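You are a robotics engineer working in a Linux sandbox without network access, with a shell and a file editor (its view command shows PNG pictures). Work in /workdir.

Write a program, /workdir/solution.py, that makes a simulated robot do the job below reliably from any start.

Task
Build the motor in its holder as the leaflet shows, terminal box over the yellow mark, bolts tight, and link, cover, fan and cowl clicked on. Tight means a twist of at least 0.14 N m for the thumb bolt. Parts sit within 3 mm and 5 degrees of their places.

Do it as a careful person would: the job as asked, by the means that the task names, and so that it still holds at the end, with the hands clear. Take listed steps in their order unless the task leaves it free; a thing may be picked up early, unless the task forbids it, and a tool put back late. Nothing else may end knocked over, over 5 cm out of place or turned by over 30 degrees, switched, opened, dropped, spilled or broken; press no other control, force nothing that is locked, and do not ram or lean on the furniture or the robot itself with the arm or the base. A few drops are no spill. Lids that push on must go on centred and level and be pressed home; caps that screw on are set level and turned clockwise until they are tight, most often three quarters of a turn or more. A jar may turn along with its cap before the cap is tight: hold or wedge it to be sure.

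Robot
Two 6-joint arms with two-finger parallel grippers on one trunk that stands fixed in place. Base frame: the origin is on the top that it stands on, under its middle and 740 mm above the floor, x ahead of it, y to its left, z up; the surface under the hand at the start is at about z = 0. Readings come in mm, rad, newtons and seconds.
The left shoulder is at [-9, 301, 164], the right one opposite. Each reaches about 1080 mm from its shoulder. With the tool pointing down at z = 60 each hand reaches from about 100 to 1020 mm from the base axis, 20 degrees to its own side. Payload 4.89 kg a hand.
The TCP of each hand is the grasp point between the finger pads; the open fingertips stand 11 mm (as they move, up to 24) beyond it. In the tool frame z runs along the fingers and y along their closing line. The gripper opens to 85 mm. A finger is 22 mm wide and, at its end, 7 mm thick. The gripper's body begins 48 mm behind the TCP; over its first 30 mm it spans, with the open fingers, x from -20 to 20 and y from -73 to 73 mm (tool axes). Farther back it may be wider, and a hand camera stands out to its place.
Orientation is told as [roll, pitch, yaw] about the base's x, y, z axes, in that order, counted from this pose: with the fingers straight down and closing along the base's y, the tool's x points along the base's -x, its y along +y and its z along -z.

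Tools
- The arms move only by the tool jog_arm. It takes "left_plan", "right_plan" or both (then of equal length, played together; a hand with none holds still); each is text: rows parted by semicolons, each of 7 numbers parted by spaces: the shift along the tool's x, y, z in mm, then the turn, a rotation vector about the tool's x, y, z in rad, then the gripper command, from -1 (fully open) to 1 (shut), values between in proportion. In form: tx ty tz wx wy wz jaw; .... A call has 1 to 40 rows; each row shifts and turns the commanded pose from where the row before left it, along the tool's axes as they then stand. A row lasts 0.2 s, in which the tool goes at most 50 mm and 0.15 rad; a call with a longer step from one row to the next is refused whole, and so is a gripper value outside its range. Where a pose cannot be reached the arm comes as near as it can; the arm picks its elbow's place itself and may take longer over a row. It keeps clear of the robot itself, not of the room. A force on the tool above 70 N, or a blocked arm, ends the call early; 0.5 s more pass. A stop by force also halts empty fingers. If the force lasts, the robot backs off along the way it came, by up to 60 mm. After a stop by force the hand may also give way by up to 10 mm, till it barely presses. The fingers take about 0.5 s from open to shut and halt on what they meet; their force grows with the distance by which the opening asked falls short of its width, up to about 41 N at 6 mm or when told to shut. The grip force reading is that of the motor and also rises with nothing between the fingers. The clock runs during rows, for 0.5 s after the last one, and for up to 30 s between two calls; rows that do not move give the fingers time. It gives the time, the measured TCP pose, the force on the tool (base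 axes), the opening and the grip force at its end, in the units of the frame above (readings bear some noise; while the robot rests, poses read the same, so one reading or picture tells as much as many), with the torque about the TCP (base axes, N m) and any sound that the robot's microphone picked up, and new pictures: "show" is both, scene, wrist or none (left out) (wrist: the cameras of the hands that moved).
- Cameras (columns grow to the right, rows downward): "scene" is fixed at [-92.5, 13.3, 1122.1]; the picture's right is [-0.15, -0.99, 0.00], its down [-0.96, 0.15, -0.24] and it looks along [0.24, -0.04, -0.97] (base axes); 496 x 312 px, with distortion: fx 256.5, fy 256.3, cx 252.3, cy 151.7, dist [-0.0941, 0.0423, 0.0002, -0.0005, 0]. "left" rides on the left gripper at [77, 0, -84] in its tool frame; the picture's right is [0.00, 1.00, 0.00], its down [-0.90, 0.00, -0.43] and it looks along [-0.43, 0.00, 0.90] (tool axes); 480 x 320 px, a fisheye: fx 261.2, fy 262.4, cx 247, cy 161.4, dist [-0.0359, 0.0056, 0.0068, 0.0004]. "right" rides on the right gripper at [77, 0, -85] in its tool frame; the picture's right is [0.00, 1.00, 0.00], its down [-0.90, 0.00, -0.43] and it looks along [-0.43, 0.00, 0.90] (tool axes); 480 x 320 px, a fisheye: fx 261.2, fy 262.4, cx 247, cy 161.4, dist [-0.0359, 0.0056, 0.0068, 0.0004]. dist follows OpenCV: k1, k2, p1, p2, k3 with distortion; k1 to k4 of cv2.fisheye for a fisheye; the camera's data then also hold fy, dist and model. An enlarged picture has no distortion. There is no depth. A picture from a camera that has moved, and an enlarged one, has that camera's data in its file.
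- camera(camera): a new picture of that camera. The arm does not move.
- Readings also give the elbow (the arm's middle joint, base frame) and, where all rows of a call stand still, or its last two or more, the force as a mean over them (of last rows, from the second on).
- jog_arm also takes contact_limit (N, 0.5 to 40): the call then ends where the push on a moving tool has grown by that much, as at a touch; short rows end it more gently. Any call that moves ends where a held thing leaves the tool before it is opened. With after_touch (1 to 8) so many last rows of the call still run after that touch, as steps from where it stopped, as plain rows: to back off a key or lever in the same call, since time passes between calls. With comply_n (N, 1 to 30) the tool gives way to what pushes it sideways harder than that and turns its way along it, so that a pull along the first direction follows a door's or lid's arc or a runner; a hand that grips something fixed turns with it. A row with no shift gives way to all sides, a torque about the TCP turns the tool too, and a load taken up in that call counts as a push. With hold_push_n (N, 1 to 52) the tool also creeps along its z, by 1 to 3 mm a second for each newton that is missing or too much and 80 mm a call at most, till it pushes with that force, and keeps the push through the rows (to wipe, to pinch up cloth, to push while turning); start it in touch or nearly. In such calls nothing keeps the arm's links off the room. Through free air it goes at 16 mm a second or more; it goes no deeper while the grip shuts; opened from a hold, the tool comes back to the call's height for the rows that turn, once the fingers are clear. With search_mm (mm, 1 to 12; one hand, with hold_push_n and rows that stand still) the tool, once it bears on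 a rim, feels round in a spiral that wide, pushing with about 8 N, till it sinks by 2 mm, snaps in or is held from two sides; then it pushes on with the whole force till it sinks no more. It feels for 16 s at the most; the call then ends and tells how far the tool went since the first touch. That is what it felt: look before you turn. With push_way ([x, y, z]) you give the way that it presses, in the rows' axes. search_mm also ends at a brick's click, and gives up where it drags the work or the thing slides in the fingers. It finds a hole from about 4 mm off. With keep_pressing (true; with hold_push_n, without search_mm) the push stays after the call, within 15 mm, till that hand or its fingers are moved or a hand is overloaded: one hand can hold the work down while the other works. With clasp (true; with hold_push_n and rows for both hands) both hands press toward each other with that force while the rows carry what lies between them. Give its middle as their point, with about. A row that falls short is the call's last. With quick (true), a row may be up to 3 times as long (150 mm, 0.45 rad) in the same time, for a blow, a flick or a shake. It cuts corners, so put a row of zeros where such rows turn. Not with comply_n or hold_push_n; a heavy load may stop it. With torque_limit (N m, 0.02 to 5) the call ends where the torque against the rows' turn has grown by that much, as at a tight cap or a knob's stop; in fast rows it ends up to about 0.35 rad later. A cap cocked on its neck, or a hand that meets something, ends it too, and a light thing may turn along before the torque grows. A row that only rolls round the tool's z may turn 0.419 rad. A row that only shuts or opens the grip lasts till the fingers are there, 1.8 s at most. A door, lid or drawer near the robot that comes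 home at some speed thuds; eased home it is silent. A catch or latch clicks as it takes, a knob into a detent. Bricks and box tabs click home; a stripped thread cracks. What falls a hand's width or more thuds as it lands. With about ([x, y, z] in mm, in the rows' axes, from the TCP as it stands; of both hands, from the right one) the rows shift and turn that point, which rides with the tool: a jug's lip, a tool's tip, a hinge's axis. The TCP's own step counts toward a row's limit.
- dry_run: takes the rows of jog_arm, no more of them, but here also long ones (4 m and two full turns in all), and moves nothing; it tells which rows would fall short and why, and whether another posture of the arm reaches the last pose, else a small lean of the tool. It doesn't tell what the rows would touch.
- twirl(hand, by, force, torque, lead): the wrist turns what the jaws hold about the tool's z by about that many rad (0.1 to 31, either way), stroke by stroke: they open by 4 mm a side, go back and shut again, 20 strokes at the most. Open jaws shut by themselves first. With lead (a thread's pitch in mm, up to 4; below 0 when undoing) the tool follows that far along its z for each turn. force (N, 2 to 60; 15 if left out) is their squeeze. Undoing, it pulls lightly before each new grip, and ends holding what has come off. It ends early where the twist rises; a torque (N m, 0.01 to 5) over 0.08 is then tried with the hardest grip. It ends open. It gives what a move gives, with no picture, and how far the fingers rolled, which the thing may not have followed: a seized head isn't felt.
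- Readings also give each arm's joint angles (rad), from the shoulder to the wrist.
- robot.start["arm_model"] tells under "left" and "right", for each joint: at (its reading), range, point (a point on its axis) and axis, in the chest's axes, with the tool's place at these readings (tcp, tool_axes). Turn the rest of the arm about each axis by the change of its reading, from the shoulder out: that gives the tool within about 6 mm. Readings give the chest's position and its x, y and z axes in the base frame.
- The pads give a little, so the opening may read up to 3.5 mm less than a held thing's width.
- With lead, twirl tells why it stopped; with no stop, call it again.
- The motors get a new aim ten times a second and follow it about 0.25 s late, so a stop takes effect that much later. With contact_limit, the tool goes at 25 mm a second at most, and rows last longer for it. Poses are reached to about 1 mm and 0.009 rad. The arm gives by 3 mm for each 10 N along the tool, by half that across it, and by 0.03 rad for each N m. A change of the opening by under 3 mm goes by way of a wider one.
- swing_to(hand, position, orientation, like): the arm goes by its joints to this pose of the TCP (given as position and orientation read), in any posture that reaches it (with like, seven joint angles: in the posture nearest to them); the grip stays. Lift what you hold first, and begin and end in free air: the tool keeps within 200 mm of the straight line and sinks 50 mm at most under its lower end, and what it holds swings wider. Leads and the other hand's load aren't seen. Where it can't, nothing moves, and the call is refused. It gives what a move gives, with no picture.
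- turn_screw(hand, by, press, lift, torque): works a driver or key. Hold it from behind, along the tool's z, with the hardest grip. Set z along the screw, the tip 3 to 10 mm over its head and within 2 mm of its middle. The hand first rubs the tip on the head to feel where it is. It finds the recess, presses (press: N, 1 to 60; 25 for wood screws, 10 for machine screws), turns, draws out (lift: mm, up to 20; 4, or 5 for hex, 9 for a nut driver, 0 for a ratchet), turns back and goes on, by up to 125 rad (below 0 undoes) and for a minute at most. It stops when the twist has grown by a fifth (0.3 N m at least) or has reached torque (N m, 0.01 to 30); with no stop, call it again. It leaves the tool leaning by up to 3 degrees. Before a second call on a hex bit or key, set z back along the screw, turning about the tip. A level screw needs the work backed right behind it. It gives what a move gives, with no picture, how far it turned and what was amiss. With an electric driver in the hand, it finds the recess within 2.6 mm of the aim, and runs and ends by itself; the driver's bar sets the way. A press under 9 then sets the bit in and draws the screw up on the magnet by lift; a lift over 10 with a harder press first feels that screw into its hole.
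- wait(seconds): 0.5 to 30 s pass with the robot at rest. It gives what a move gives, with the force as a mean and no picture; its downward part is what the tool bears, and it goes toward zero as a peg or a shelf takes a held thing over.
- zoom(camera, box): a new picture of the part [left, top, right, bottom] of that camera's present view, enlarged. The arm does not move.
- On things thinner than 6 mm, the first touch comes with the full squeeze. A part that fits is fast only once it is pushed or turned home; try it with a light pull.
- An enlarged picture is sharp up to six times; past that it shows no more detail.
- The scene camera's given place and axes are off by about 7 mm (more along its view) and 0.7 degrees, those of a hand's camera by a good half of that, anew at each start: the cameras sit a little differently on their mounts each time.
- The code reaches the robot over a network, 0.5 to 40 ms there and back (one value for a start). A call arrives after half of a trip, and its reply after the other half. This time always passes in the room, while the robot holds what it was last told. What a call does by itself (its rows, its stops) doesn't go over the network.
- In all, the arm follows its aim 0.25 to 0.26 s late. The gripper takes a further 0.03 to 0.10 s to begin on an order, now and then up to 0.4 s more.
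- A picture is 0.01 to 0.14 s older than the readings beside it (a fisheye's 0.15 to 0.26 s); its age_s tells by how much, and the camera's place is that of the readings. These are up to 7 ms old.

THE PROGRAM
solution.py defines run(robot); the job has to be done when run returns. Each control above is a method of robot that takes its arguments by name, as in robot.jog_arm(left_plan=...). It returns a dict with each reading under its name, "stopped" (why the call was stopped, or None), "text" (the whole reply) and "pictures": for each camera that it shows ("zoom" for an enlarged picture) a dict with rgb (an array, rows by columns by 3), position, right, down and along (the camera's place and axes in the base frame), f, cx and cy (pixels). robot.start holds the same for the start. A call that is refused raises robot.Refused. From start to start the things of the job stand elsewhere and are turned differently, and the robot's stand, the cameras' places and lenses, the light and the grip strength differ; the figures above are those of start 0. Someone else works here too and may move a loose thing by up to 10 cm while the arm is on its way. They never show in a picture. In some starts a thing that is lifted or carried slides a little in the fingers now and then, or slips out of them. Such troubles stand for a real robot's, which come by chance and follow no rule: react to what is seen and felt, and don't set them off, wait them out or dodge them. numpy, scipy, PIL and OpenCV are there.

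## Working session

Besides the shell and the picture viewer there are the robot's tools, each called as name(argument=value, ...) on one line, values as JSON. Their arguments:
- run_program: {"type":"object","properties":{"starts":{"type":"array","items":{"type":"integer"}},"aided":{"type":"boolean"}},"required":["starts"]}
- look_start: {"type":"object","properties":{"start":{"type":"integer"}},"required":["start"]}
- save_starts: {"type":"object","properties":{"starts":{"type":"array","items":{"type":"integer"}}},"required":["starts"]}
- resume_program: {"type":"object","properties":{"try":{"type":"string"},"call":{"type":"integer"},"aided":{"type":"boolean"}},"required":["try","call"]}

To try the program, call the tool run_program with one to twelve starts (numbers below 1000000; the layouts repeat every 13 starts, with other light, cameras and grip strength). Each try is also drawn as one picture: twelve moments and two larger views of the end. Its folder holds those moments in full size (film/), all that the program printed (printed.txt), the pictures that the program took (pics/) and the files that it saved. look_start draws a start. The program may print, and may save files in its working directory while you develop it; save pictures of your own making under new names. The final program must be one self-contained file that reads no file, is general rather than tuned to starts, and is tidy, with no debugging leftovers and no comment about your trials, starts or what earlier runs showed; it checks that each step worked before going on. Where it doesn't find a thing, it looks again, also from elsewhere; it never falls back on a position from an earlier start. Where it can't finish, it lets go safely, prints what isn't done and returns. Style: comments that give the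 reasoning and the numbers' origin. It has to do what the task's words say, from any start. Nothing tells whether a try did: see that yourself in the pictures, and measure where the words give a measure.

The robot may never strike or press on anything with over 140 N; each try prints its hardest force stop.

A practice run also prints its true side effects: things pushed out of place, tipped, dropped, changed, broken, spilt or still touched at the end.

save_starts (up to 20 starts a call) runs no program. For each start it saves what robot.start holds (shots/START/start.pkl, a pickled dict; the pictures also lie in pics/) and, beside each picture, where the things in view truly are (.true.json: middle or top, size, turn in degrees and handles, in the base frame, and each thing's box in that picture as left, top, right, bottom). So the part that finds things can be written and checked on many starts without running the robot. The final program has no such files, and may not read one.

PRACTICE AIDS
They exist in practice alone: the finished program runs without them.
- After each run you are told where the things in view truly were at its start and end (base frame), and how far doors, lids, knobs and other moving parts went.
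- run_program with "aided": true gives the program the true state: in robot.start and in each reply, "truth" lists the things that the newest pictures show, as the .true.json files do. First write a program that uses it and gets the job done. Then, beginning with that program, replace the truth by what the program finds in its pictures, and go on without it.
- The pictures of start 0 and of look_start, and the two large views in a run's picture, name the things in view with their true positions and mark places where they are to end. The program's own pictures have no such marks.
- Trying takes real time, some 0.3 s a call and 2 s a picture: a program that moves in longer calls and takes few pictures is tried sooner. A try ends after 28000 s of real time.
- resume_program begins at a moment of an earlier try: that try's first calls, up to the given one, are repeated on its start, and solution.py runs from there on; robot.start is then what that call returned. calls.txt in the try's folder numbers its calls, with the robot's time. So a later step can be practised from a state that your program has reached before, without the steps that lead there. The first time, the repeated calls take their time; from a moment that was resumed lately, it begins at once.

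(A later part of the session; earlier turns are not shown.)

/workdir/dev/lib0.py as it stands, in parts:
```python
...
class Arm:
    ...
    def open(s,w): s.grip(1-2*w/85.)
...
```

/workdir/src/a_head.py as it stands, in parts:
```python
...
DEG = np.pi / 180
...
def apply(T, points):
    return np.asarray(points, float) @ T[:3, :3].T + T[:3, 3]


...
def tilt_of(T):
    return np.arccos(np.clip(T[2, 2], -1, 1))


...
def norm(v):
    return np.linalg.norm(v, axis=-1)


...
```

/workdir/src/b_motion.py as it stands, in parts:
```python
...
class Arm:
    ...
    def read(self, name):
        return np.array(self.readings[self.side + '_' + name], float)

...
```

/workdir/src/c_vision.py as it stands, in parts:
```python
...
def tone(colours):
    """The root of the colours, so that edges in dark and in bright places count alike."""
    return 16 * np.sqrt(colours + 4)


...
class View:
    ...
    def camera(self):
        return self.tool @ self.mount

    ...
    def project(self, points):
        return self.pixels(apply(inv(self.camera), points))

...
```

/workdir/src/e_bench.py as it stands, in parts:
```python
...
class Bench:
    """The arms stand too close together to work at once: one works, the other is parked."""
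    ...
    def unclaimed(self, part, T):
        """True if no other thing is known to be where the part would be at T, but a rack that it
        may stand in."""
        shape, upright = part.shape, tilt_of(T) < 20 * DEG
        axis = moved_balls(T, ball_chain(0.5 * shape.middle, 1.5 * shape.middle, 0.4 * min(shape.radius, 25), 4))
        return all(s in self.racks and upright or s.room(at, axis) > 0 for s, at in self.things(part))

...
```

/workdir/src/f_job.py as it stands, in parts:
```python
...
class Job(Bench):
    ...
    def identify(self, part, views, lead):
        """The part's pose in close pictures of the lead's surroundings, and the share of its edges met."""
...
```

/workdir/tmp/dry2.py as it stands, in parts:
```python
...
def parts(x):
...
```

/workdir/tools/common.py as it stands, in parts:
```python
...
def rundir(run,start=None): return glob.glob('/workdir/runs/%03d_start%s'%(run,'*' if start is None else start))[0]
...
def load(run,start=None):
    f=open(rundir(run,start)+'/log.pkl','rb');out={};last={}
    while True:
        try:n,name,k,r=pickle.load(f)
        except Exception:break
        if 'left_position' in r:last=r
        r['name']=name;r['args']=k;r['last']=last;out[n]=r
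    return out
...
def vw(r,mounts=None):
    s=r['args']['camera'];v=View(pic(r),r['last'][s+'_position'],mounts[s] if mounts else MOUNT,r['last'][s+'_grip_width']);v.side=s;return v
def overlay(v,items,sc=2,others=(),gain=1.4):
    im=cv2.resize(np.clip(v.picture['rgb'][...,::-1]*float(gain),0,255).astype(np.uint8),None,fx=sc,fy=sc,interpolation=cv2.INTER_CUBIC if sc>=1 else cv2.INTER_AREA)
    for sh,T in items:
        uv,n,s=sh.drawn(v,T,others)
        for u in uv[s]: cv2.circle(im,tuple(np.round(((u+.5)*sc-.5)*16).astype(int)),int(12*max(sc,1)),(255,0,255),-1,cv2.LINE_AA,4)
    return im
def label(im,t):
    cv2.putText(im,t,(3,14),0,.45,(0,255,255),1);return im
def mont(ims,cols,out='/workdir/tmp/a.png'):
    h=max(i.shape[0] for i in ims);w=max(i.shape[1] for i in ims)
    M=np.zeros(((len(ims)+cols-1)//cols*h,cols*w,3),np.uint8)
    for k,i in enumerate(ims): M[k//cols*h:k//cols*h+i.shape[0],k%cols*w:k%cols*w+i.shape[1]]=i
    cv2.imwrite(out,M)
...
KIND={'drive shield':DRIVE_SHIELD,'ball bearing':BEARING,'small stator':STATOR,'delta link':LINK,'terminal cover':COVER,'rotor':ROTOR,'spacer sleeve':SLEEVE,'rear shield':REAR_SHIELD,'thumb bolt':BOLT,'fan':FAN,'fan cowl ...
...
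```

```bash
cd /workdir && for s in 42 43 44 45; do echo "=== $s"; grep -v -E '^   #|FIT|CAL|ASSIGN|: fitted' runs/031_start$s/out.txt | grep -v -E "CHOOSE.* lean (0|12) drop" | sed 's/array//g; s/cpu.*//' | cut -c1-200; done
```

```text
=== 42
  IDENT 0 #91 stator share 0.93 (([225.4, 140. ,  20.1]), 0, ([-0., -0.])) 
  INSPECT stator lead [225. 140.  20.] -> ([225.4, 140.0, 20.1], 0) true [([214.0, 134.0, 20.0], 0)]
  TESTDROP cover row 1 of 11 [124.31 221.58 100.  ]
cover: let go for practice
  IDENT 1 #169 cover share 0.73 (([129.3, 222.3,  12.3]), 0, ([-0., -0.])) 
  INSPECT cover lead [124. 222.  12.] -> ([129.3, 222.3, 12.3], 0) true [([129.0, 222.0, 13.0], 0)]
  TESTDROP sleeve row 8 of 12 [233.47  46.35 149.01]
sleeve: let go for practice
  IDENT 2 #238 sleeve share 0.64 (([235.7,  54.6,   8. ]), 90, ([0.1, 1. ])) 
  IDENT 3 #250 sleeve share 0.71 (([235.9,  54.6,   8. ]), 90, ([-0.1, -1. ])) 
  INSPECT sleeve lead [223.  21.   5.] -> ([235.9, 54.6, 8.0], 90) true [([235.0, 54.0, 7.0], 90)]
  CHOOSE sleeve right 180 RELOCATE lean 90 drop 12.0 cost 46 0 
  CHOOSE sleeve left 0  lean 45 drop 11.8 cost 0 49 
  TESTDROP second bolt row 4 of 7 [ 243.08 -100.88  188.27]
second bolt: let go for practice
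  IDENT 4 #381 second bolt share 0.24 (([203.8, -98.5,  25.3]), 84, ([1., 0.])) 
  INSPECT second bolt lead [221. -84.  38.] -> False true [([325.0, -137.0, 7.0], 84), ([198.0, 10.0, 86.0], 0)]
  IDENT 5 #393 second bolt share 0.22 (([ 408.4, -185.5,   85.2]), 1, ([ 0., -0.])) 
  IDENT 6 #405 second bolt share 0.18 (([ 406.5, -184.7,   74.2]), 2, ([ 0., -0.])) 
  INSPECT second bolt lead [ 332. -163.   43.] -> False true [([325.0, -137.0, 7.0], 84), ([198.0, 10.0, 86.0], 0)]
second bolt: it was not found
  IDENT 7 #432 second bolt share 0.45 (([314.8, 235.3,  -3.4]), 84, ([ 1. , -0.2])) 
  IDENT 8 #444 second bolt share 0.17 (([324.7, 224.2,  12.6]), 85, ([ 1., -0.])) 
  INSPECT second bolt lead [274. 249.  42.] -> False true [([325.0, -137.0, 7.0], 84), ([198.0, 10.0, 86.0], 0)]
  IDENT 9 #456 second bolt share 0.45 (([146.4,  -6.5,  47. ]), 84, ([ 0., -1.])) 
  IDENT 10 #468 second bolt share 0.31 (([146.9, -15.3,  29.6]), 84, ([ 0., -1.])) 
  INSPECT second bolt lead [195.  35.  42.] -> False true [([325.0, -137.0, 7.0], 84), ([198.0, 10.0, 86.0], 0)]
  IDENT 11 #480 second bolt share 0.32 (([ 302.7, -171.8,    7.4]), 85, ([0.2, 1. ])) 
  IDENT 12 #492 second bolt share 0.10 (([ 289.1, -224.1,   64.9]), 84, ([-0.2, -1. ])) 
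  INSPECT second bolt lead [ 328. -136.    7.] -> False true [([325.0, -137.0, 7.0], 84), ([198.0, 10.0, 86.0], 0)]
  IDENT 13 #504 second bolt share 0.08 (([ 165. , -105.9,  150.3]), 1, ([0., 0.])) 
  INSPECT second bolt lead [198. -70.  86.] -> False true [([325.0, -137.0, 7.0], 84), ([198.0, 10.0, 86.0], 0)]
second bolt: it was not found
  IDENT 14 #531 second bolt share 0.33 (([299.8, 221. ,   6.9]), 84, ([ 1. , -0.1])) 
  IDENT 15 #543 second bolt share 0.13 (([258.9, 231.8,  83.2]), 1, ([-0., -0.])) 
  INSPECT second bolt lead [221. 252.  42.] -> False true [([325.0, -137.0, 7.0], 84), ([198.0, 10.0, 86.0], 0)]
  IDENT 16 #555 second bolt share 0.09 (([271.4, 233.1,  49.2]), 1, ([-0., -0.])) 
  INSPECT second bolt lead [312. 245.  42.] -> False true [([325.0, -137.0, 7.0], 84), ([198.0, 10.0, 86.0], 0)]
second bolt: the left arm has no room to look
second bolt: the left arm has no room to look
second bolt: the left arm has no free way
second bolt: the left arm has no free way
second bolt: the left arm has no free way
second bolt: the left arm has no free way
second bolt: the left arm has no free way
Stopped: the second bolt could not be fitted. Not done: second bolt, fan, cowl, tightening the bolts.
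real time 2100 
=== 43
  CHOOSE cover right 270  lean 24 drop 0.0 cost 1 22 
  TESTDROP rotor row 5 of 10 [263.18 -75.16 200.  ]
rotor: let go for practice
  IDENT 0 #189 rotor share 0.43 (([320.2, -49.5,  15.9]), 90, ([0.9, 0.4])) 
  IDENT 1 #201 rotor share 0.43 (([320.2, -48.8,  15.9]), 90, ([0.9, 0.4])) 
  INSPECT rotor lead [242. -59.  54.] -> ([320.2, -48.8, 15.9], 90) true [([320.0, -48.0, 16.0], 90)]
  CHOOSE rotor right 0  lean 45 drop 7.8 cost 1060 30 
  TESTDROP rear shield row 6 of 10 [132.88 -79.88 150.49]
rear shield: let go for practice
  IDENT 2 #297 rear shield share 0.00 False 
  INSPECT rear shield lead [152. -66.  13.] -> False true [([11.0, -92.0, 13.0], 0)]
  IDENT 3 #309 rear shield share 0.74 (([ 11.2, -92.3,  13. ]), 0, ([0., 0.])) 
  IDENT 4 #322 rear shield share 0.72 (([ 11. , -91.7,  13. ]), 0, ([ 0., -0.])) 
  INSPECT rear shield lead [  20. -174.   13.] -> ([11.0, -91.7, 13.0], 0) true [([11.0, -92.0, 13.0], 0)]
  TESTDROP first bolt row 5 of 12 [ 316.26 -120.78  204.07]
first bolt: let go for practice
  IDENT 5 #375 first bolt share 0.27 (([ 262.4, -107.5,   78. ]), 4, ([ 0.1, -0. ])) 
  IDENT 6 #387 first bolt share 0.17 (([ 252.3, -103.2,   84. ]), 2, ([ 0., -0.])) 
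  INSPECT first bolt lead [ 297. -100.   38.] -> False true [([327.0, -85.0, 42.0], 0), ([234.0, -87.0, 11.0], 92)]
  IDENT 7 #399 first bolt share 0.13 (([ 348.6, -140.4,   96.9]), 2, ([-0., -0.])) 
  INSPECT first bolt lead [ 376. -186.   42.] -> False true [([327.0, -85.0, 42.0], 0), ([234.0, -87.0, 11.0], 92)]
first bolt: it was not found
  IDENT 8 #426 first bolt share 0.90 (([326.2, -85.3,  42.1]), 1, ([0., 0.])) 
  INSPECT first bolt lead [331. -85.  42.] -> ([326.2, -85.3, 42.1], 1) true [([327.0, -85.0, 42.0], 0), ([234.0, -87.0, 11.0], 92)]
  IDENT 9 #461 second bolt share 0.20 (([271.2, 237.2,   7. ]), 84, ([ 0.2, -1. ])) 
  IDENT 10 #473 second bolt share 0.13 (([271.3, 248.3,  20.4]), 96, ([-0.2,  1. ])) 
  INSPECT second bolt lead [222. 234.  42.] -> False true [([198.0, 10.0, 86.0], 0), ([234.0, -87.0, 11.0], 92)]
  IDENT 11 #485 second bolt share 0.33 (([243.4, -88.3,  13.4]), 96, ([-1. , -0.1])) 
  INSPECT second bolt lead [260. -92.  42.] -> False true [([198.0, 10.0, 86.0], 0), ([234.0, -87.0, 11.0], 92)]
  IDENT 12 #497 second bolt share 0.14 (([255.9, 207.4,  13.5]), 96, ([ 1. , -0.1])) 
  INSPECT second bolt lead [312. 232.  42.] -> False true [([198.0, 10.0, 86.0], 0), ([234.0, -87.0, 11.0], 92)]
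second bolt: it was not found
  IDENT 13 #524 second bolt share 0.38 (([146. ,  -4.2,  38.5]), 84, ([ 0., -1.])) 
  IDENT 14 #536 second bolt share 0.30 (([143.3, -60. ,  29.7]), 83, ([0., 1.])) 
  INSPECT second bolt lead [201.  34.  42.] -> False true [([198.0, 10.0, 86.0], 0), ([234.0, -87.0, 11.0], 92)]
  IDENT 15 #548 second bolt share 0.07 (([297.3, 278.1,  13.6]), 96, ([-1.,  0.])) 
  INSPECT second bolt lead [259. 239.  42.] -> False true [([198.0, 10.0, 86.0], 0), ([234.0, -87.0, 11.0], 92)]
  IDENT 16 #560 second bolt share 0.11 (([263.9, -94.2,  48.6]), 1, ([-0.,  0.])) 
  INSPECT second bolt lead [254. -42.   7.] -> False true [([198.0, 10.0, 86.0], 0), ([234.0, -87.0, 11.0], 92)]
  IDENT 17 #572 second bolt share 0.00 False 
  INSPECT second bolt lead [198. -71.  86.] -> False true [([198.0, 10.0, 86.0], 0), ([234.0, -87.0, 11.0], 92)]
second bolt: it was not found
second bolt: the left arm has no room to look
  IDENT 18 #599 second bolt share 0.25 (([ 9. , 35.4, 71. ]), 96, ([-1., -0.])) 
  IDENT 19 #611 second bolt share 0.35 (([ 4.4, 25. , 52.5]), 84, ([-1.,  0.])) 
  INSPECT second bolt lead [45. 29.  7.] -> False true [([198.0, 10.0, 86.0], 0), ([234.0, -87.0, 11.0], 92)]
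  IDENT 20 #624 second bolt share 0.32 (([ -7.4, -33.4,  44.2]), 84, ([ 1., -0.])) 
second bolt: the right arm has no room to look
  IDENT 21 #639 second bolt share 0.12 (([266.5, -77.1,  50.4]), 1, ([0., 0.])) 
  INSPECT second bolt lead [198. -71.  86.] -> False true [([198.0, 10.0, 86.0], 0), ([234.0, -87.0, 11.0], 92)]
second bolt: it was not found
second bolt: the left arm has no room to look
  IDENT 22 #666 second bolt share 0.15 (([ 1. , 29.1, 85.2]), 84, ([-1., -0.])) 
  INSPECT second bolt lead [ 40. -45.   7.] -> False true [([198.0, 10.0, 86.0], 0), ([234.0, -87.0, 11.0], 92)]
  IDENT 23 #678 second bolt share 0.30 (([177.3, -97.6,  14.9]), 84, ([-1.,  0.])) 
  IDENT 24 #690 second bolt share 0.21 (([156. , -60.6,  69.5]), 2, ([ 0., -0.])) 
  INSPECT second bolt lead [ 156. -102.   42.] -> False true [([198.0, 10.0, 86.0], 0), ([234.0, -87.0, 11.0], 92)]
  IDENT 25 #702 second bolt share 0.57 (([145.7, -29.3,  18.8]), 82, ([0., 1.])) 
  IDENT 26 #714 second bolt share 0.36 (([221.8, -88.6,  22.9]), 97, ([1., 0.])) 
  INSPECT second bolt lead [198. -71.  86.] -> False true [([198.0, 10.0, 86.0], 0), ([234.0, -87.0, 11.0], 92)]
second bolt: it was not found
second bolt: the left arm has no room to look
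  IDENT 27 #744 second bolt share 0.37 (([245.4, -47.1,  11. ]), 85, ([ 0., -1.])) 
  INSPECT second bolt lead [254. -45.  42.] -> False true [([198.0, 10.0, 86.0], 0), ([234.0, -87.0, 11.0], 92)]
  IDENT 28 #756 second bolt share 0.15 (([237.3, 218.5,  52.2]), 0, ([0., 0.])) 
  INSPECT second bolt lead [212. 234.  42.] -> False true [([198.0, 10.0, 86.0], 0), ([234.0, -87.0, 11.0], 92)]
  IDENT 29 #768 second bolt share 0.61 (([143.5, -29.3,  17.6]), 82, ([-0.,  1.])) 
  IDENT 30 #780 second bolt share 0.00 False 
  INSPECT second bolt lead [198. -71.  86.] -> False true [([198.0, 10.0, 86.0], 0), ([234.0, -87.0, 11.0], 92)]
second bolt: it was not found
second bolt: the left arm has no room to look
Stopped: the second bolt could not be fitted. Not done: second bolt, fan, cowl, tightening the bolts.
real time 2771 
=== 44
  IDENT 0 #94 stator share 0.94 (([259.6, 119.6,  20.1]), 0, ([-0., -0.])) 
  INSPECT stator lead [259. 118.  20.] -> ([259.6, 119.6, 20.1], 0) true [([247.0, 118.0, 20.0], 0)]
  TESTDROP second bearing row 7 of 12 [234.46  78.6  139.26]
second bearing: let go for practice
  IDENT 1 #249 second bearing share 0.00 False 
  INSPECT second bearing lead [222.  52.   4.] -> False true [([198.0, -30.0, 52.0], 0), ([293.0, 148.0, 4.0], 180)]
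  IDENT 2 #261 second bearing share 0.00 False 
  INSPECT second bearing lead [297. 269.  17.] -> False true [([198.0, -30.0, 52.0], 0), ([293.0, 148.0, 4.0], 180)]
second bearing: it was not found
  IDENT 3 #288 second bearing share 0.82 (([293. , 148.3,   4. ]), 0, ([-0.,  0.])) 
  INSPECT second bearing lead [290. 139.  17.] -> ([293.0, 148.3, 4.0], 0) true [([198.0, -30.0, 52.0], 0), ([293.0, 148.0, 4.0], 180)]
  TESTDROP rear shield row 2 of 11 [  53.66 -181.1   125.37]
rear shield: let go for practice
  IDENT 4 #341 rear shield share 0.80 (([ -29.2, -222.6,   13.2]), 179, ([-0., -0.])) 
  IDENT 5 #353 rear shield share 0.89 (([ -29.3, -222.3,   13. ]), 180, ([0., 0.])) 
  INSPECT rear shield lead [  74. -161.   13.] -> ([-29.3, -222.3, 13.0], 180) true [([-29.0, -223.0, 13.0], 180)]
  CHOOSE rear shield left 135 RELOCATE lean 180 drop 0.0 cost 0 0 
bolts: tight
  TESTDROP fan row 7 of 10 [186.83 -81.64 171.36]
fan: let go for practice
  IDENT 6 #560 fan share 0.22 (([176.1, -59.4,  55.2]), 150, ([-0.2, -0.5])) 
  IDENT 7 #572 fan share 0.00 False 
  INSPECT fan lead [194. -57.   9.] -> False true [([184.0, -97.0, 17.0], 0)]
  IDENT 8 #584 fan share 0.15 (([ 222.9, -208.1,   70.9]), 149, ([ 0.4, -0.3])) 
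  INSPECT fan lead [ 156. -214.    9.] -> False true [([184.0, -97.0, 17.0], 0)]
fan: it was not found
fan: the right arm has no room to look
  IDENT 9 #617 fan share 0.00 (([ 266.8, -257.3,   24.6]), 180, ([-0., -0.])) 
  INSPECT fan lead [ 255. -202.    9.] -> False true [([184.0, -97.0, 17.0], 0)]
  IDENT 10 #629 fan share 0.15 (([192.7,  33.8,  25.2]), 150, ([0.4, 0.2])) 
  INSPECT fan lead [206.  56.  12.] -> False true [([184.0, -97.0, 17.0], 0)]
  IDENT 11 #641 fan share 0.00 False 
  INSPECT fan lead [199. -29. 115.] -> False true [([184.0, -97.0, 17.0], 0)]
fan: it was not found
fan: the right arm has no room to look
  IDENT 12 #679 fan share 0.31 (([-91.6,   8.8, 101.5]), 180, ([0., 0.])) 
fan: the left arm has no free way
fan: the left arm has no room to look
fan: the left arm has no room to look
fan: the left arm has no free way
fan: the left arm has no free way
Stopped: the fan could not be fitted. Not done: fan, cowl.
real time 2617 
=== 45
  TESTDROP stator row 6 of 8 [201.23  47.98 121.5 ]
stator: let go for practice
  IDENT 0 #109 stator share 0.00 False 
  INSPECT stator lead [198.  20.  68.] -> False true [([362.0, 136.0, 20.0], 180)]
  IDENT 1 #121 stator share 0.00 False 
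  INSPECT stator lead [219. 184.  20.] -> False true [([362.0, 136.0, 20.0], 180)]
stator: it was not found
  IDENT 2 #148 stator share 0.85 (([356.7, 124.5,  20.1]), 180, ([-0.,  0.])) 
  INSPECT stator lead [359. 128.  20.] -> ([356.7, 124.5, 20.1], 180) true [([362.0, 136.0, 20.0], 180)]
  CHOOSE stator left 45 RELOCATE lean 180 drop 18.5 cost 0 0 
stator: it does not sit right
  IDENT 3 #214 stator share 0.95 (([197.8,  19.3,  67.7]), 0, ([-0.,  0.])) 
  INSPECT stator lead [198.  20.  68.] -> ([197.8, 19.3, 67.7], 0) true [([185.0, 19.0, 68.0], 0)]
  TESTDROP cover row 5 of 10 [198.33 -53.87 140.  ]
cover: let go for practice
  IDENT 4 #282 cover share 0.32 (([230.6, -38.5,  12.4]), 88, ([-0., -1.])) 
  IDENT 5 #294 cover share 0.00 False 
  INSPECT cover lead [184. -29.  12.] -> False true [([295.0, -162.0, 15.0], 90)]
  IDENT 6 #306 cover share 0.74 (([ 294. , -162.3,   15.1]), 90, ([0.7, 0.7])) 
  IDENT 7 #318 cover share 0.79 (([ 294.5, -161.8,   15. ]), 90, ([0.7, 0.7])) 
  INSPECT cover lead [ 239. -128.   12.] -> ([294.5, -161.8, 15.0], 90) true [([295.0, -162.0, 15.0], 90)]
  CHOOSE cover right 0 RELOCATE lean 90 drop 8.0 cost 6 0 
  CHOOSE cover right 0 RELOCATE lean 45 drop 0.0 cost 0 0 
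  TESTDROP second bolt row 6 of 9 [237.03 -52.72 194.08]
second bolt: let go for practice
  IDENT 8 #528 second bolt share 0.52 (([148. ,  -1.2,  37.5]), 83, ([0., 1.])) 
  IDENT 9 #540 second bolt share 0.45 (([141. ,   6.8,  20.2]), 84, ([0.1, 1. ])) 
  INSPECT second bolt lead [218. -38.  38.] -> ([141.0, 6.8, 20.2], 84) true [([197.0, 60.0, 86.0], 0), ([137.0, -211.0, 7.0], 84)]
second bolt: neither hand can get at it
  IDENT 10 #567 second bolt share 0.54 (([140.3,  40.3,  25.2]), 86, ([ 0., -1.])) 
  IDENT 11 #579 second bolt share 0.33 (([141.5,  15.2,  18.9]), 85, ([0.1, 1. ])) 
  INSPECT second bolt lead [201.  89.  42.] -> False true [([197.0, 60.0, 86.0], 0), ([137.0, -211.0, 7.0], 84)]
  IDENT 12 #591 second bolt share 0.78 (([ 137. , -210.7,    7. ]), 84, ([-0.8,  0.6])) 
  INSPECT second bolt lead [ 135. -211.    7.] -> ([137.0, -210.7, 7.0], 84) true [([197.0, 60.0, 86.0], 0), ([137.0, -211.0, 7.0], 84)]
  CHOOSE second bolt right 0  lean 45 drop 7.8 cost 55 0 
bolts: tight
fan: it is not in the fingers (0.0 mm)
  IDENT 13 #728 fan share 0.00 False 
  INSPECT fan lead [198.  19. 115.] -> False true [([180.0, -181.0, 9.0], 0)]
  IDENT 14 #740 fan share 0.95 (([ 179.1, -181.3,    9.1]), 0, ([ 0., -0.])) 
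  IDENT 15 #752 fan share 0.96 (([ 179.5, -181.4,    9. ]), 0, ([ 0., -0.])) 
  INSPECT fan lead [ 106. -221.    9.] -> ([179.5, -181.4, 9.0], 0) true [([180.0, -181.0, 9.0], 0)]
The motor is built.
real time 3096 
```

```bash
cd /workdir && export OMP_NUM_THREADS=1 OPENBLAS_NUM_THREADS=1 && cat >> tools/scat.py <<'E'
_L={}
def ident(run,s,i):
    if (run,s) not in _L: _L.clear();_L[run,s]=load(run,s)
    L=_L[run,s];d=pickle.load(open(rundir(run,s)+'/ids.pkl','rb'))[i]
    class R: start=pickle.load(open('/workdir/shots/0/start.pkl','rb'))
    J=Job(R);J.holder=d['holder'];J.leaflet=d['leaflet'];J.racks={globals()[k]:T for k,T in d['racks'].items()}
    for a in J.arms: a.mount=d['mounts'][a.side]
    for p,T,P in zip(J.parts,d['places'],d['plays']): p.place,p.play=T,P
    p=J.parts[d['part']];vs=[vw(L[n],d['mounts']) for n in d['ns']];J.arm=[a for a in J.arms if a.side==vs[0].side][0]
    c=[t for n in d['ns'] for t in L[n].get('truth',[]) if KIND.get(t['name']) is p.shape and not any(q is not p and q.place is not None and q.shape is p.shape and norm(apply(q.place,q.shape.middle)-t['centre'])<8 for q in J.parts)]
    d['truth']=min(c,key=lambda t:norm(apply(d['lead'],p.shape.middle)-t['centre'])) if c else None;d['start']=s
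    return J,d,vs
E
cat > tools/idv.py <<'E'
# idv.py run:start:index ...  whole views with the true place ringed
exec(open('/workdir/tools/scat.py').read())
ims=[]
for a in sys.argv[1:]:
    J,d,vs=ident(*map(int,a.split(':')));p=J.parts[d['part']]
    for v in (vs+vs)[:4]:
        im=overlay(v,[(p.shape,d['T'])] if d['T'] is not None else [],1,gain=1.3)
        if d['truth']: cv2.circle(im,tuple(int(c) for c in v.project(np.array(d['truth']['centre'],float))),25,(0,255,0),1)
        ims.append(label(cv2.resize(im,(400,400),interpolation=cv2.INTER_AREA),a))
mont(ims,4)
E
timeout 300 python tools/idv.py 31:42:11 31:43:11 31:44:6
```

```text
(no output)
```

View /workdir/tmp/a.png

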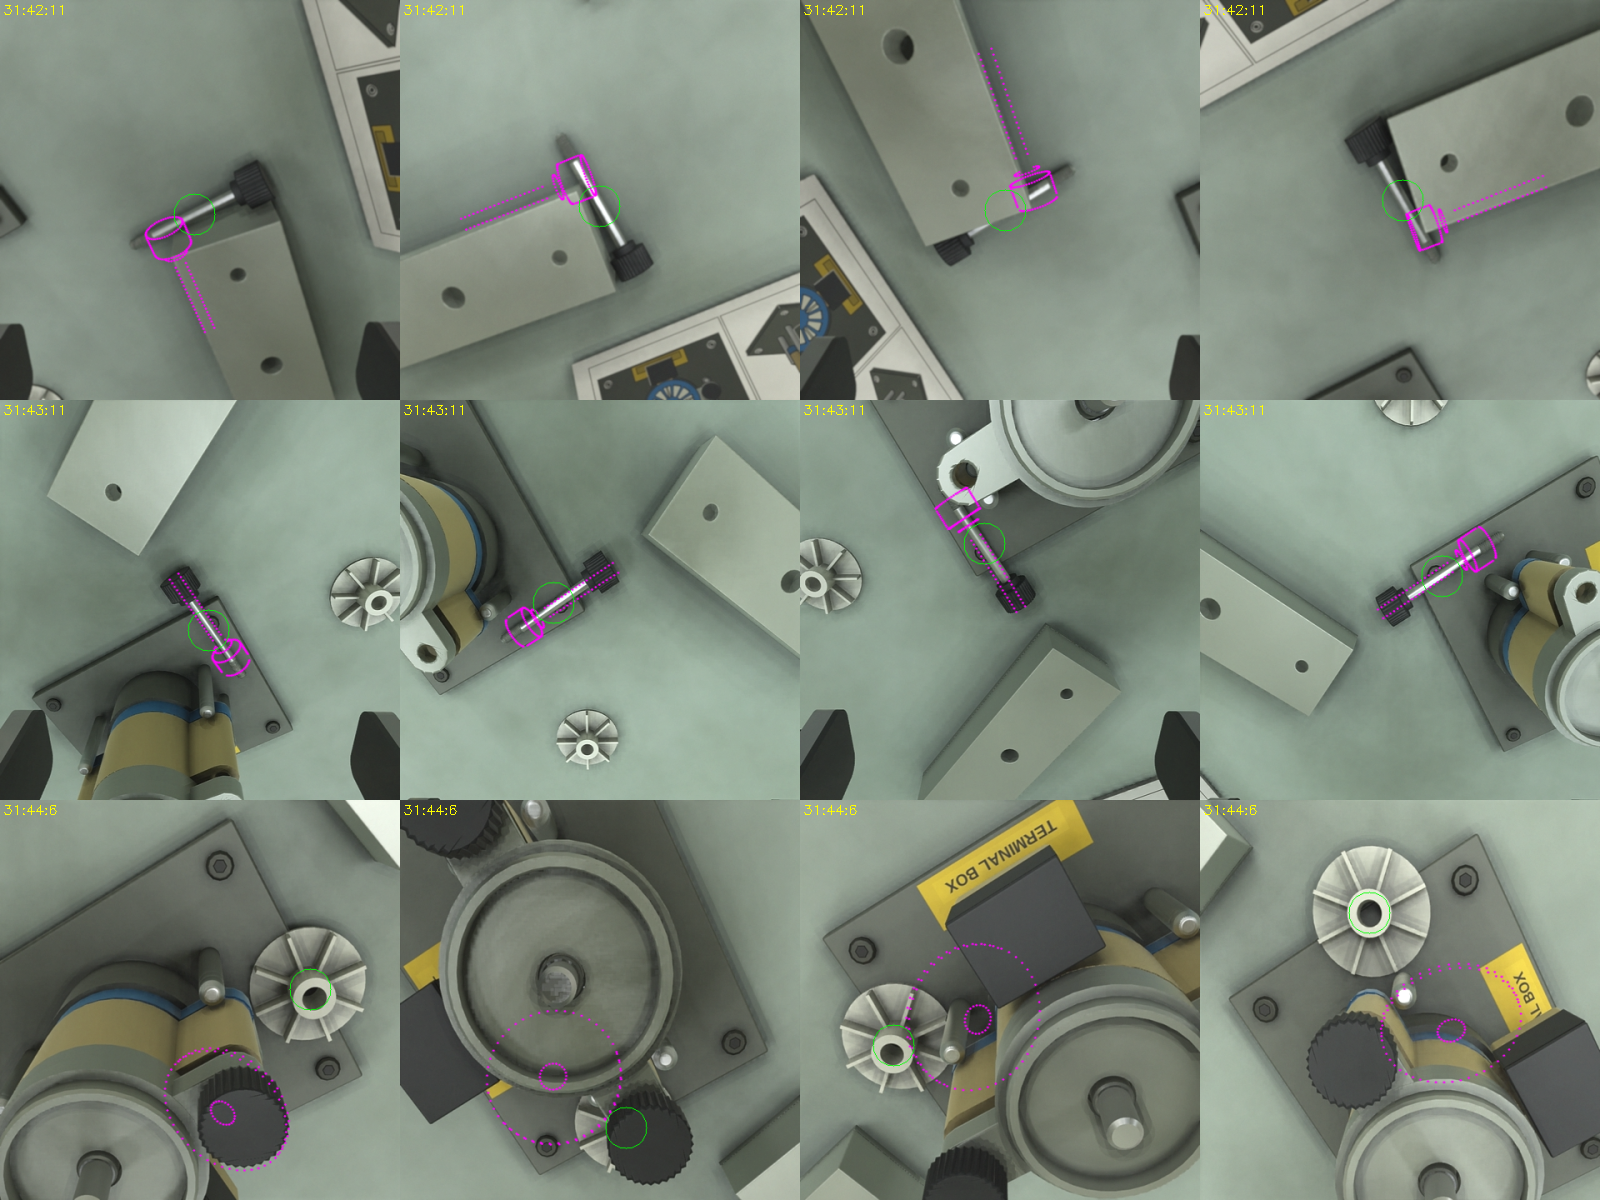

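```bash
cd /workdir && export OMP_NUM_THREADS=1 OPENBLAS_NUM_THREADS=1 && tail -22 runs/031_start42/out.txt | cut -c1-220; tail -16 runs/031_start44/out.txt | cut -c1-220; grep -B12 -A3 "passed its limit at 70" runs/031_start39/out.txt | head -24 | cut -c1-250; cat > tmp/t.py <<'E'
exec(open('/workdir/tools/scat.py').read())
Job.unclaimed=lambda s,p,T:True
for a in ((31,42,11),(31,43,11),(31,43,5),(31,44,6)):
    J,d,vs=ident(*a);p=J.parts[d['part']];T,sh=J.identify(p,vs,d['lead']);print(a,sh,apply(T,p.shape.middle),tilt_of(T)/DEG,d['truth'],Bench.unclaimed(J,p,T))
E
timeout 400 python tmp/t.py
```

```text
   #559 dry_run every row is in reach
   #560 940s jog_a l [310.7, 242.8, 148.9] [0.006, -0.003, 0.529] F [-0.1, -0.5, 0.3] T [-0.01, 0.0, 0.0] w 85.5 0.2  head pan, tilt: [-0.058, 1.225]
   #561 zoom {'camera': 'left', 'box': [141, 42, 348, 249]}
   #562 dry_run every row is in reach
   #563 943s jog_a l [290.4, 277.6, 179.7] [-0.004, -0.002, 2.103] F [0.3, 0.1, -0.4] T [0.01, -0.02, -0.05] w 85.5 0.1  head pan, tilt: [-0.058, 1.225]
   #564 zoom {'camera': 'left', 'box': [146, 0, 338, 191]}
  IDENT 16 #555 second bolt share 0.09 (array([271.4, 233.1,  49.2]), 1, array([-0., -0.])) cpu 8
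  INSPECT second bolt lead [312. 245.  42.] -> False true [([325.0, -137.0, 7.0], 84), ([198.0, 10.0, 86.0], 0)]
   #565 dry_run every row is in reach
   #566 959s jog_a l [-130.6, 56.3, 130.3] [-0.005, 0.002, -2.614] F [0.3, -0.2, -0.5] T [-0.02, 0.02, -0.02] w 85.5 0.1  head pan, tilt: [-0.058, 1.225]
   #567 zoom {'camera': 'left', 'box': [209, 39, 400, 229]}
   #568 dry_run left hand would fall short: row 1 (row 1: the arm would meet the robot's body; short by 5.0 mm and 0.035 rad; no clear posture reaches the last pose f
second bolt: the left arm has no room to look
second bolt: the left arm has no room to look
second bolt: the left arm has no free way
second bolt: the left arm has no free way
second bolt: the left arm has no free way
second bolt: the left arm has no free way
second bolt: the left arm has no free way
Stopped: the second bolt could not be fitted. Not done: second bolt, fan, cowl, tightening the bolts.
   #569 961s jog_a l [-131.4, 55.7, 285.2] [-0.003, 0.0, -2.613] F [-0.9, -0.2, 0.8] T [0.03, -0.02, 0.0] w 85.5 0.0  left hand out of reach, approached as far as the arm can: row 4 (row 4: the arm would meet the robot's
real time 2100 cpu 243
   #679 zoom {'camera': 'left', 'box': [175, 13, 326, 163]}
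   #680 dry_run every row is in reach
   #681 1196s jog_a l [-205.1, 50.0, 228.5] [0.005, 0.0, -1.574] F [0.3, -0.4, 0.5] T [0.0, 0.01, 0.0] w 85.2 0.2  
   #682 zoom {'camera': 'left', 'box': [236, 56, 350, 170]}
   #683 dry_run every row is in reach
   #684 1200s jog_a l [-115.4, 70.2, 159.2] [0.002, -0.003, 0.526] F [-0.1, -0.4, -0.9] T [-0.03, 0.0, 0.0] w 85.2 0.1  
   #685 zoom {'camera': 'left', 'box': [170, 12, 321, 164]}
  IDENT 12 #679 fan share 0.31 (array([-91.6,   8.8, 101.5]), 180, array([0., 0.])) cpu 8
fan: the left arm has no free way
fan: the left arm has no room to look
fan: the left arm has no room to look
fan: the left arm has no free way
fan: the left arm has no free way
Stopped: the fan could not be fitted. Not done: fan, cowl.
   #686 1210s jog_a l [-116.4, 69.9, 260.1] [0.002, -0.003, 0.524] F [0.4, 0.4, 0.2] T [0.0, 0.04, -0.05] w 85.2 0.1  left hand out of reach, approached as far as the arm can: row 4 (row 4: the arm would meet the robot's
real time 2617 cpu 198
   #215 359s jog_a l [190.8, 130.0, 419.8] [-0.005, -0.002, -1.571] F [-0.1, -0.8, 0.5] T [-0.01, -0.01, 0.0] w 84.9 0.0  
   #216 dry_run every row is in reach
   #217 dry_run every row is in reach
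  CHOOSE cover left 90  lean 24 drop 0.0 cost 59 25 cpu 0.7
   #218 363s jog_a l [142.0, 17.4, 118.0] [0.002, 0.422, 2.923] F [-0.5, 0.5, 0.1] T [-0.01, -0.01, 0.02] w 41.7 0.1  
   #219 zoom {'camera': 'left', 'box': [198, 146, 293, 241]}
  FIT #219 sight_loose COVER share 0.57 mid [152.2  14.8  20. ] tilt 0.5 yaw 78 d [ 1.7 -1.1 -0. ] cpu 0.4
   #220 dry_run every row is in reach
   #221 365s jog_a l [136.6, 16.1, 66.7] [0.011, 0.421, 2.909] F [-22.7, 7.3, 10.8] T [-0.34, 0.0, -0.66] w 42.9 2.4  heard: pop
   #222 366s jog_a l [136.8, 17.7, 64.3] [-0.004, 0.42, 2.904] F [-35.7, 10.3, 13.2] T [-0.4, 0.01, -1.17] w 43.3 3.2  
   #223 368s jog_a l [137.2, 17.9, 63.6] [-0.004, 0.418, 2.904] F [-47.4, 12.8, 16.1] T [-0.45, 0.05, -1.6] w 43.3 3.9  
   #224 369s jog_a l [137.4, 18.1, 63.5] [0.003, 0.415, 2.906] F [-56.9, 13.8, 15.4] T [-0.41, 0.23, -1.92] w 43.8 5.2  
   #225 370s jog_a l [136.8, 17.9, 63.3] [0.007, 0.41, 2.899] F [-3.1, 0.0, 1.0] T [0.0, 0.01, -0.1] w 44.0 0.0  stops so far: 1, the hardest at 70 N | stopped in row 2 (left hand): the force on the tool passed its limit at 70 N (the readings are fro
   #226 370s jog_a l [137.0, 17.8, 64.1] [0.007, 0.41, 2.913] F [-0.5, -0.05, 0.58] T [-0.05, -0.01, -0.01] w 39.6 0.9  stops so far: 1, the hardest at 70 N
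   #227 372s jog_a l [137.4, 17.3, 117.7] [0.005, 0.41, 2.913] F [0.3, 0.8, -0.5] T [-0.03, -0.03, -0.01] w 39.6 0.1  stops so far: 1, the hardest at 70 N
   #228 373s jog_a l [137.4, 17.2, 117.6] [0.005, 0.41, 2.913] F [-0.21, 0.32, 0.01] T [0.01, 0.0, 0.0] w 85.4 0.2  stops so far: 1, the hardest at 70 N
cover: stopped in row 2 (left hand): the force on the tool passed its limit at 70 N (the readings are from after the stop); the commanded pose is now the measured one
   #229 dry_run every row is in reach
   #230 375s jog_a l [152.3, 14.7, 130.4] [-0.005, 0.0, 2.63] F [0.5, -0.5, 0.6] T [0.03, 0.02, -0.02] w 85.4 0.0  stops so far: 1, the hardest at 70 N
   #231 zoom {'camera': 'left', 'box': [162, 62, 331, 231]}
(31, 42, 11) 0.6190451693996508 [ 325.   -137.98    7.15] 83.64630675083517 {'name': 'thumb bolt', 'centre': [325.0, -137.0, 7.0], 'size': [20.0, 20.0, 77.0], 'yaw': 81.0, 'tilt': 84, 'foot_top_z': [-11.0, 25.0]} False
(31, 43, 11) 0.7707221024862487 [234.2  -87.56   8.98] 88.49051696501834 {'name': 'thumb bolt', 'centre': [234.0, -87.0, 11.0], 'size': [20.0, 20.0, 77.0], 'yaw': 89.0, 'tilt': 92, 'foot_top_z': [-2.0, 25.0]} False
(31, 43, 5) 0.8593542869784638 [326.68 -85.64  41.84] 0.7851613254229146 {'name': 'thumb bolt', 'centre': [234.0, -87.0, 11.0], 'size': [20.0, 20.0, 77.0], 'yaw': 89.0, 'tilt': 92, 'foot_top_z': [-2.0, 25.0]} False
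(31, 44, 6) 0.943337235532522 [183.81 -96.68  17.44] 0.24093937696659315 {'name': 'fan', 'centre': [184.0, -97.0, 17.0], 'size': [43.0, 43.0, 18.0], 'yaw': -50.0, 'tilt': 0, 'foot_top_z': [8.0, 26.0]} False
```

```bash
cd /workdir && export OMP_NUM_THREADS=1 OPENBLAS_NUM_THREADS=1 && cat > tmp/t.py <<'E'
exec(open('/workdir/tools/scat.py').read())
L=load(31,43);d=pickle.load(open(rundir(31,43)+'/ids.pkl','rb'))[0]
Z=[(n,vw(r,d['mounts'])) for n,r in L.items() if r['name']=='zoom' and r['last'][r['args']['camera']+'_position'][2]>400]
Z=[(n,v) for n,v in Z if abs(v.tool[0,3]-190)<5];print([(n,v.side,v.tool[:3,3].round()) for n,v in Z])
ims=[]
for n,a in Z[8:16]:
    b=min([v for _,v in Z[:8] if v.side==a.side],key=lambda v:norm((v.tool-a.tool)[:3,3])+abs(v.picture['cx']-a.picture['cx']))
    h,w=a.image.shape[:2];uv=np.dstack(np.meshgrid(np.arange(w),np.arange(h)));p=a.picture
    ray=np.dstack([(uv-[p['cx'],p['cy']])/p['f'],np.ones((h,w))])@a.camera[:3,:3].T;P=a.camera[:3,3]+ray*((10-a.camera[2,3])/ray[...,2:])
    old=cv2.remap(b.image,np.float32(b.project(P)),None,cv2.INTER_LINEAR)
    g=np.median(a.image/(old+1e-3),axis=(0,1));print(g,a.image.shape)
    D=norm(tone(a.image)-tone(old*g))
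    ims.append(cv2.resize(np.hstack([overlay(a,[],1),cv2.cvtColor(np.uint8(np.clip(D*4,0,255)),cv2.COLOR_GRAY2BGR)]),(800,400),interpolation=cv2.INTER_AREA))
mont(ims,2)
E
timeout 400 python tmp/t.py
```

```text
[(6, 'right', array([ 190., -130.,  419.])), (7, 'right', array([ 190., -130.,  419.])), (9, 'right', array([191., 210., 419.])), (10, 'right', array([191., 210., 419.])), (27, 'left', array([190., 130., 419.])), (28, 'left', array([190., 130., 419.])), (30, 'left', array([ 190., -210.,  421.])), (31, 'left', array([ 190., -210.,  421.])), (583, 'right', array([ 188., -130.,  421.])), (584, 'right', array([ 188., -130.,  421.])), (586, 'right', array([187., 211., 422.])), (587, 'right', array([187., 211., 422.])), (592, 'left', array([189., 131., 420.])), (593, 'left', array([189., 131., 420.])), (595, 'left', array([ 189., -209.,  419.])), (596, 'left', array([ 189., -209.,  419.])), (791, 'left', array([187., 130., 415.])), (792, 'left', array([187., 130., 415.])), (794, 'left', array([ 190., -210.,  414.])), (795, 'left', array([ 190., -210.,  414.])), (800, 'right', array([ 189., -130.,  422.])), (801, 'right', array([ 189., -130.,  422.])), (803, 'right', array([187., 209., 421.])), (804, 'right', array([187., 209., 421.]))]
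[1.04 1.05 1.04] (480, 480, 3)
[0.9 0.9 0.9] (480, 480, 3)
[0.94 0.94 0.94] (480, 480, 3)
[1.01 1.01 1.01] (480, 480, 3)
[1.07 1.07 1.07] (480, 480, 3)
[1.05 1.05 1.06] (480, 480, 3)
[1.1 1.1 1.1] (480, 480, 3)
[1.04 1.04 1.04] (480, 480, 3)
```

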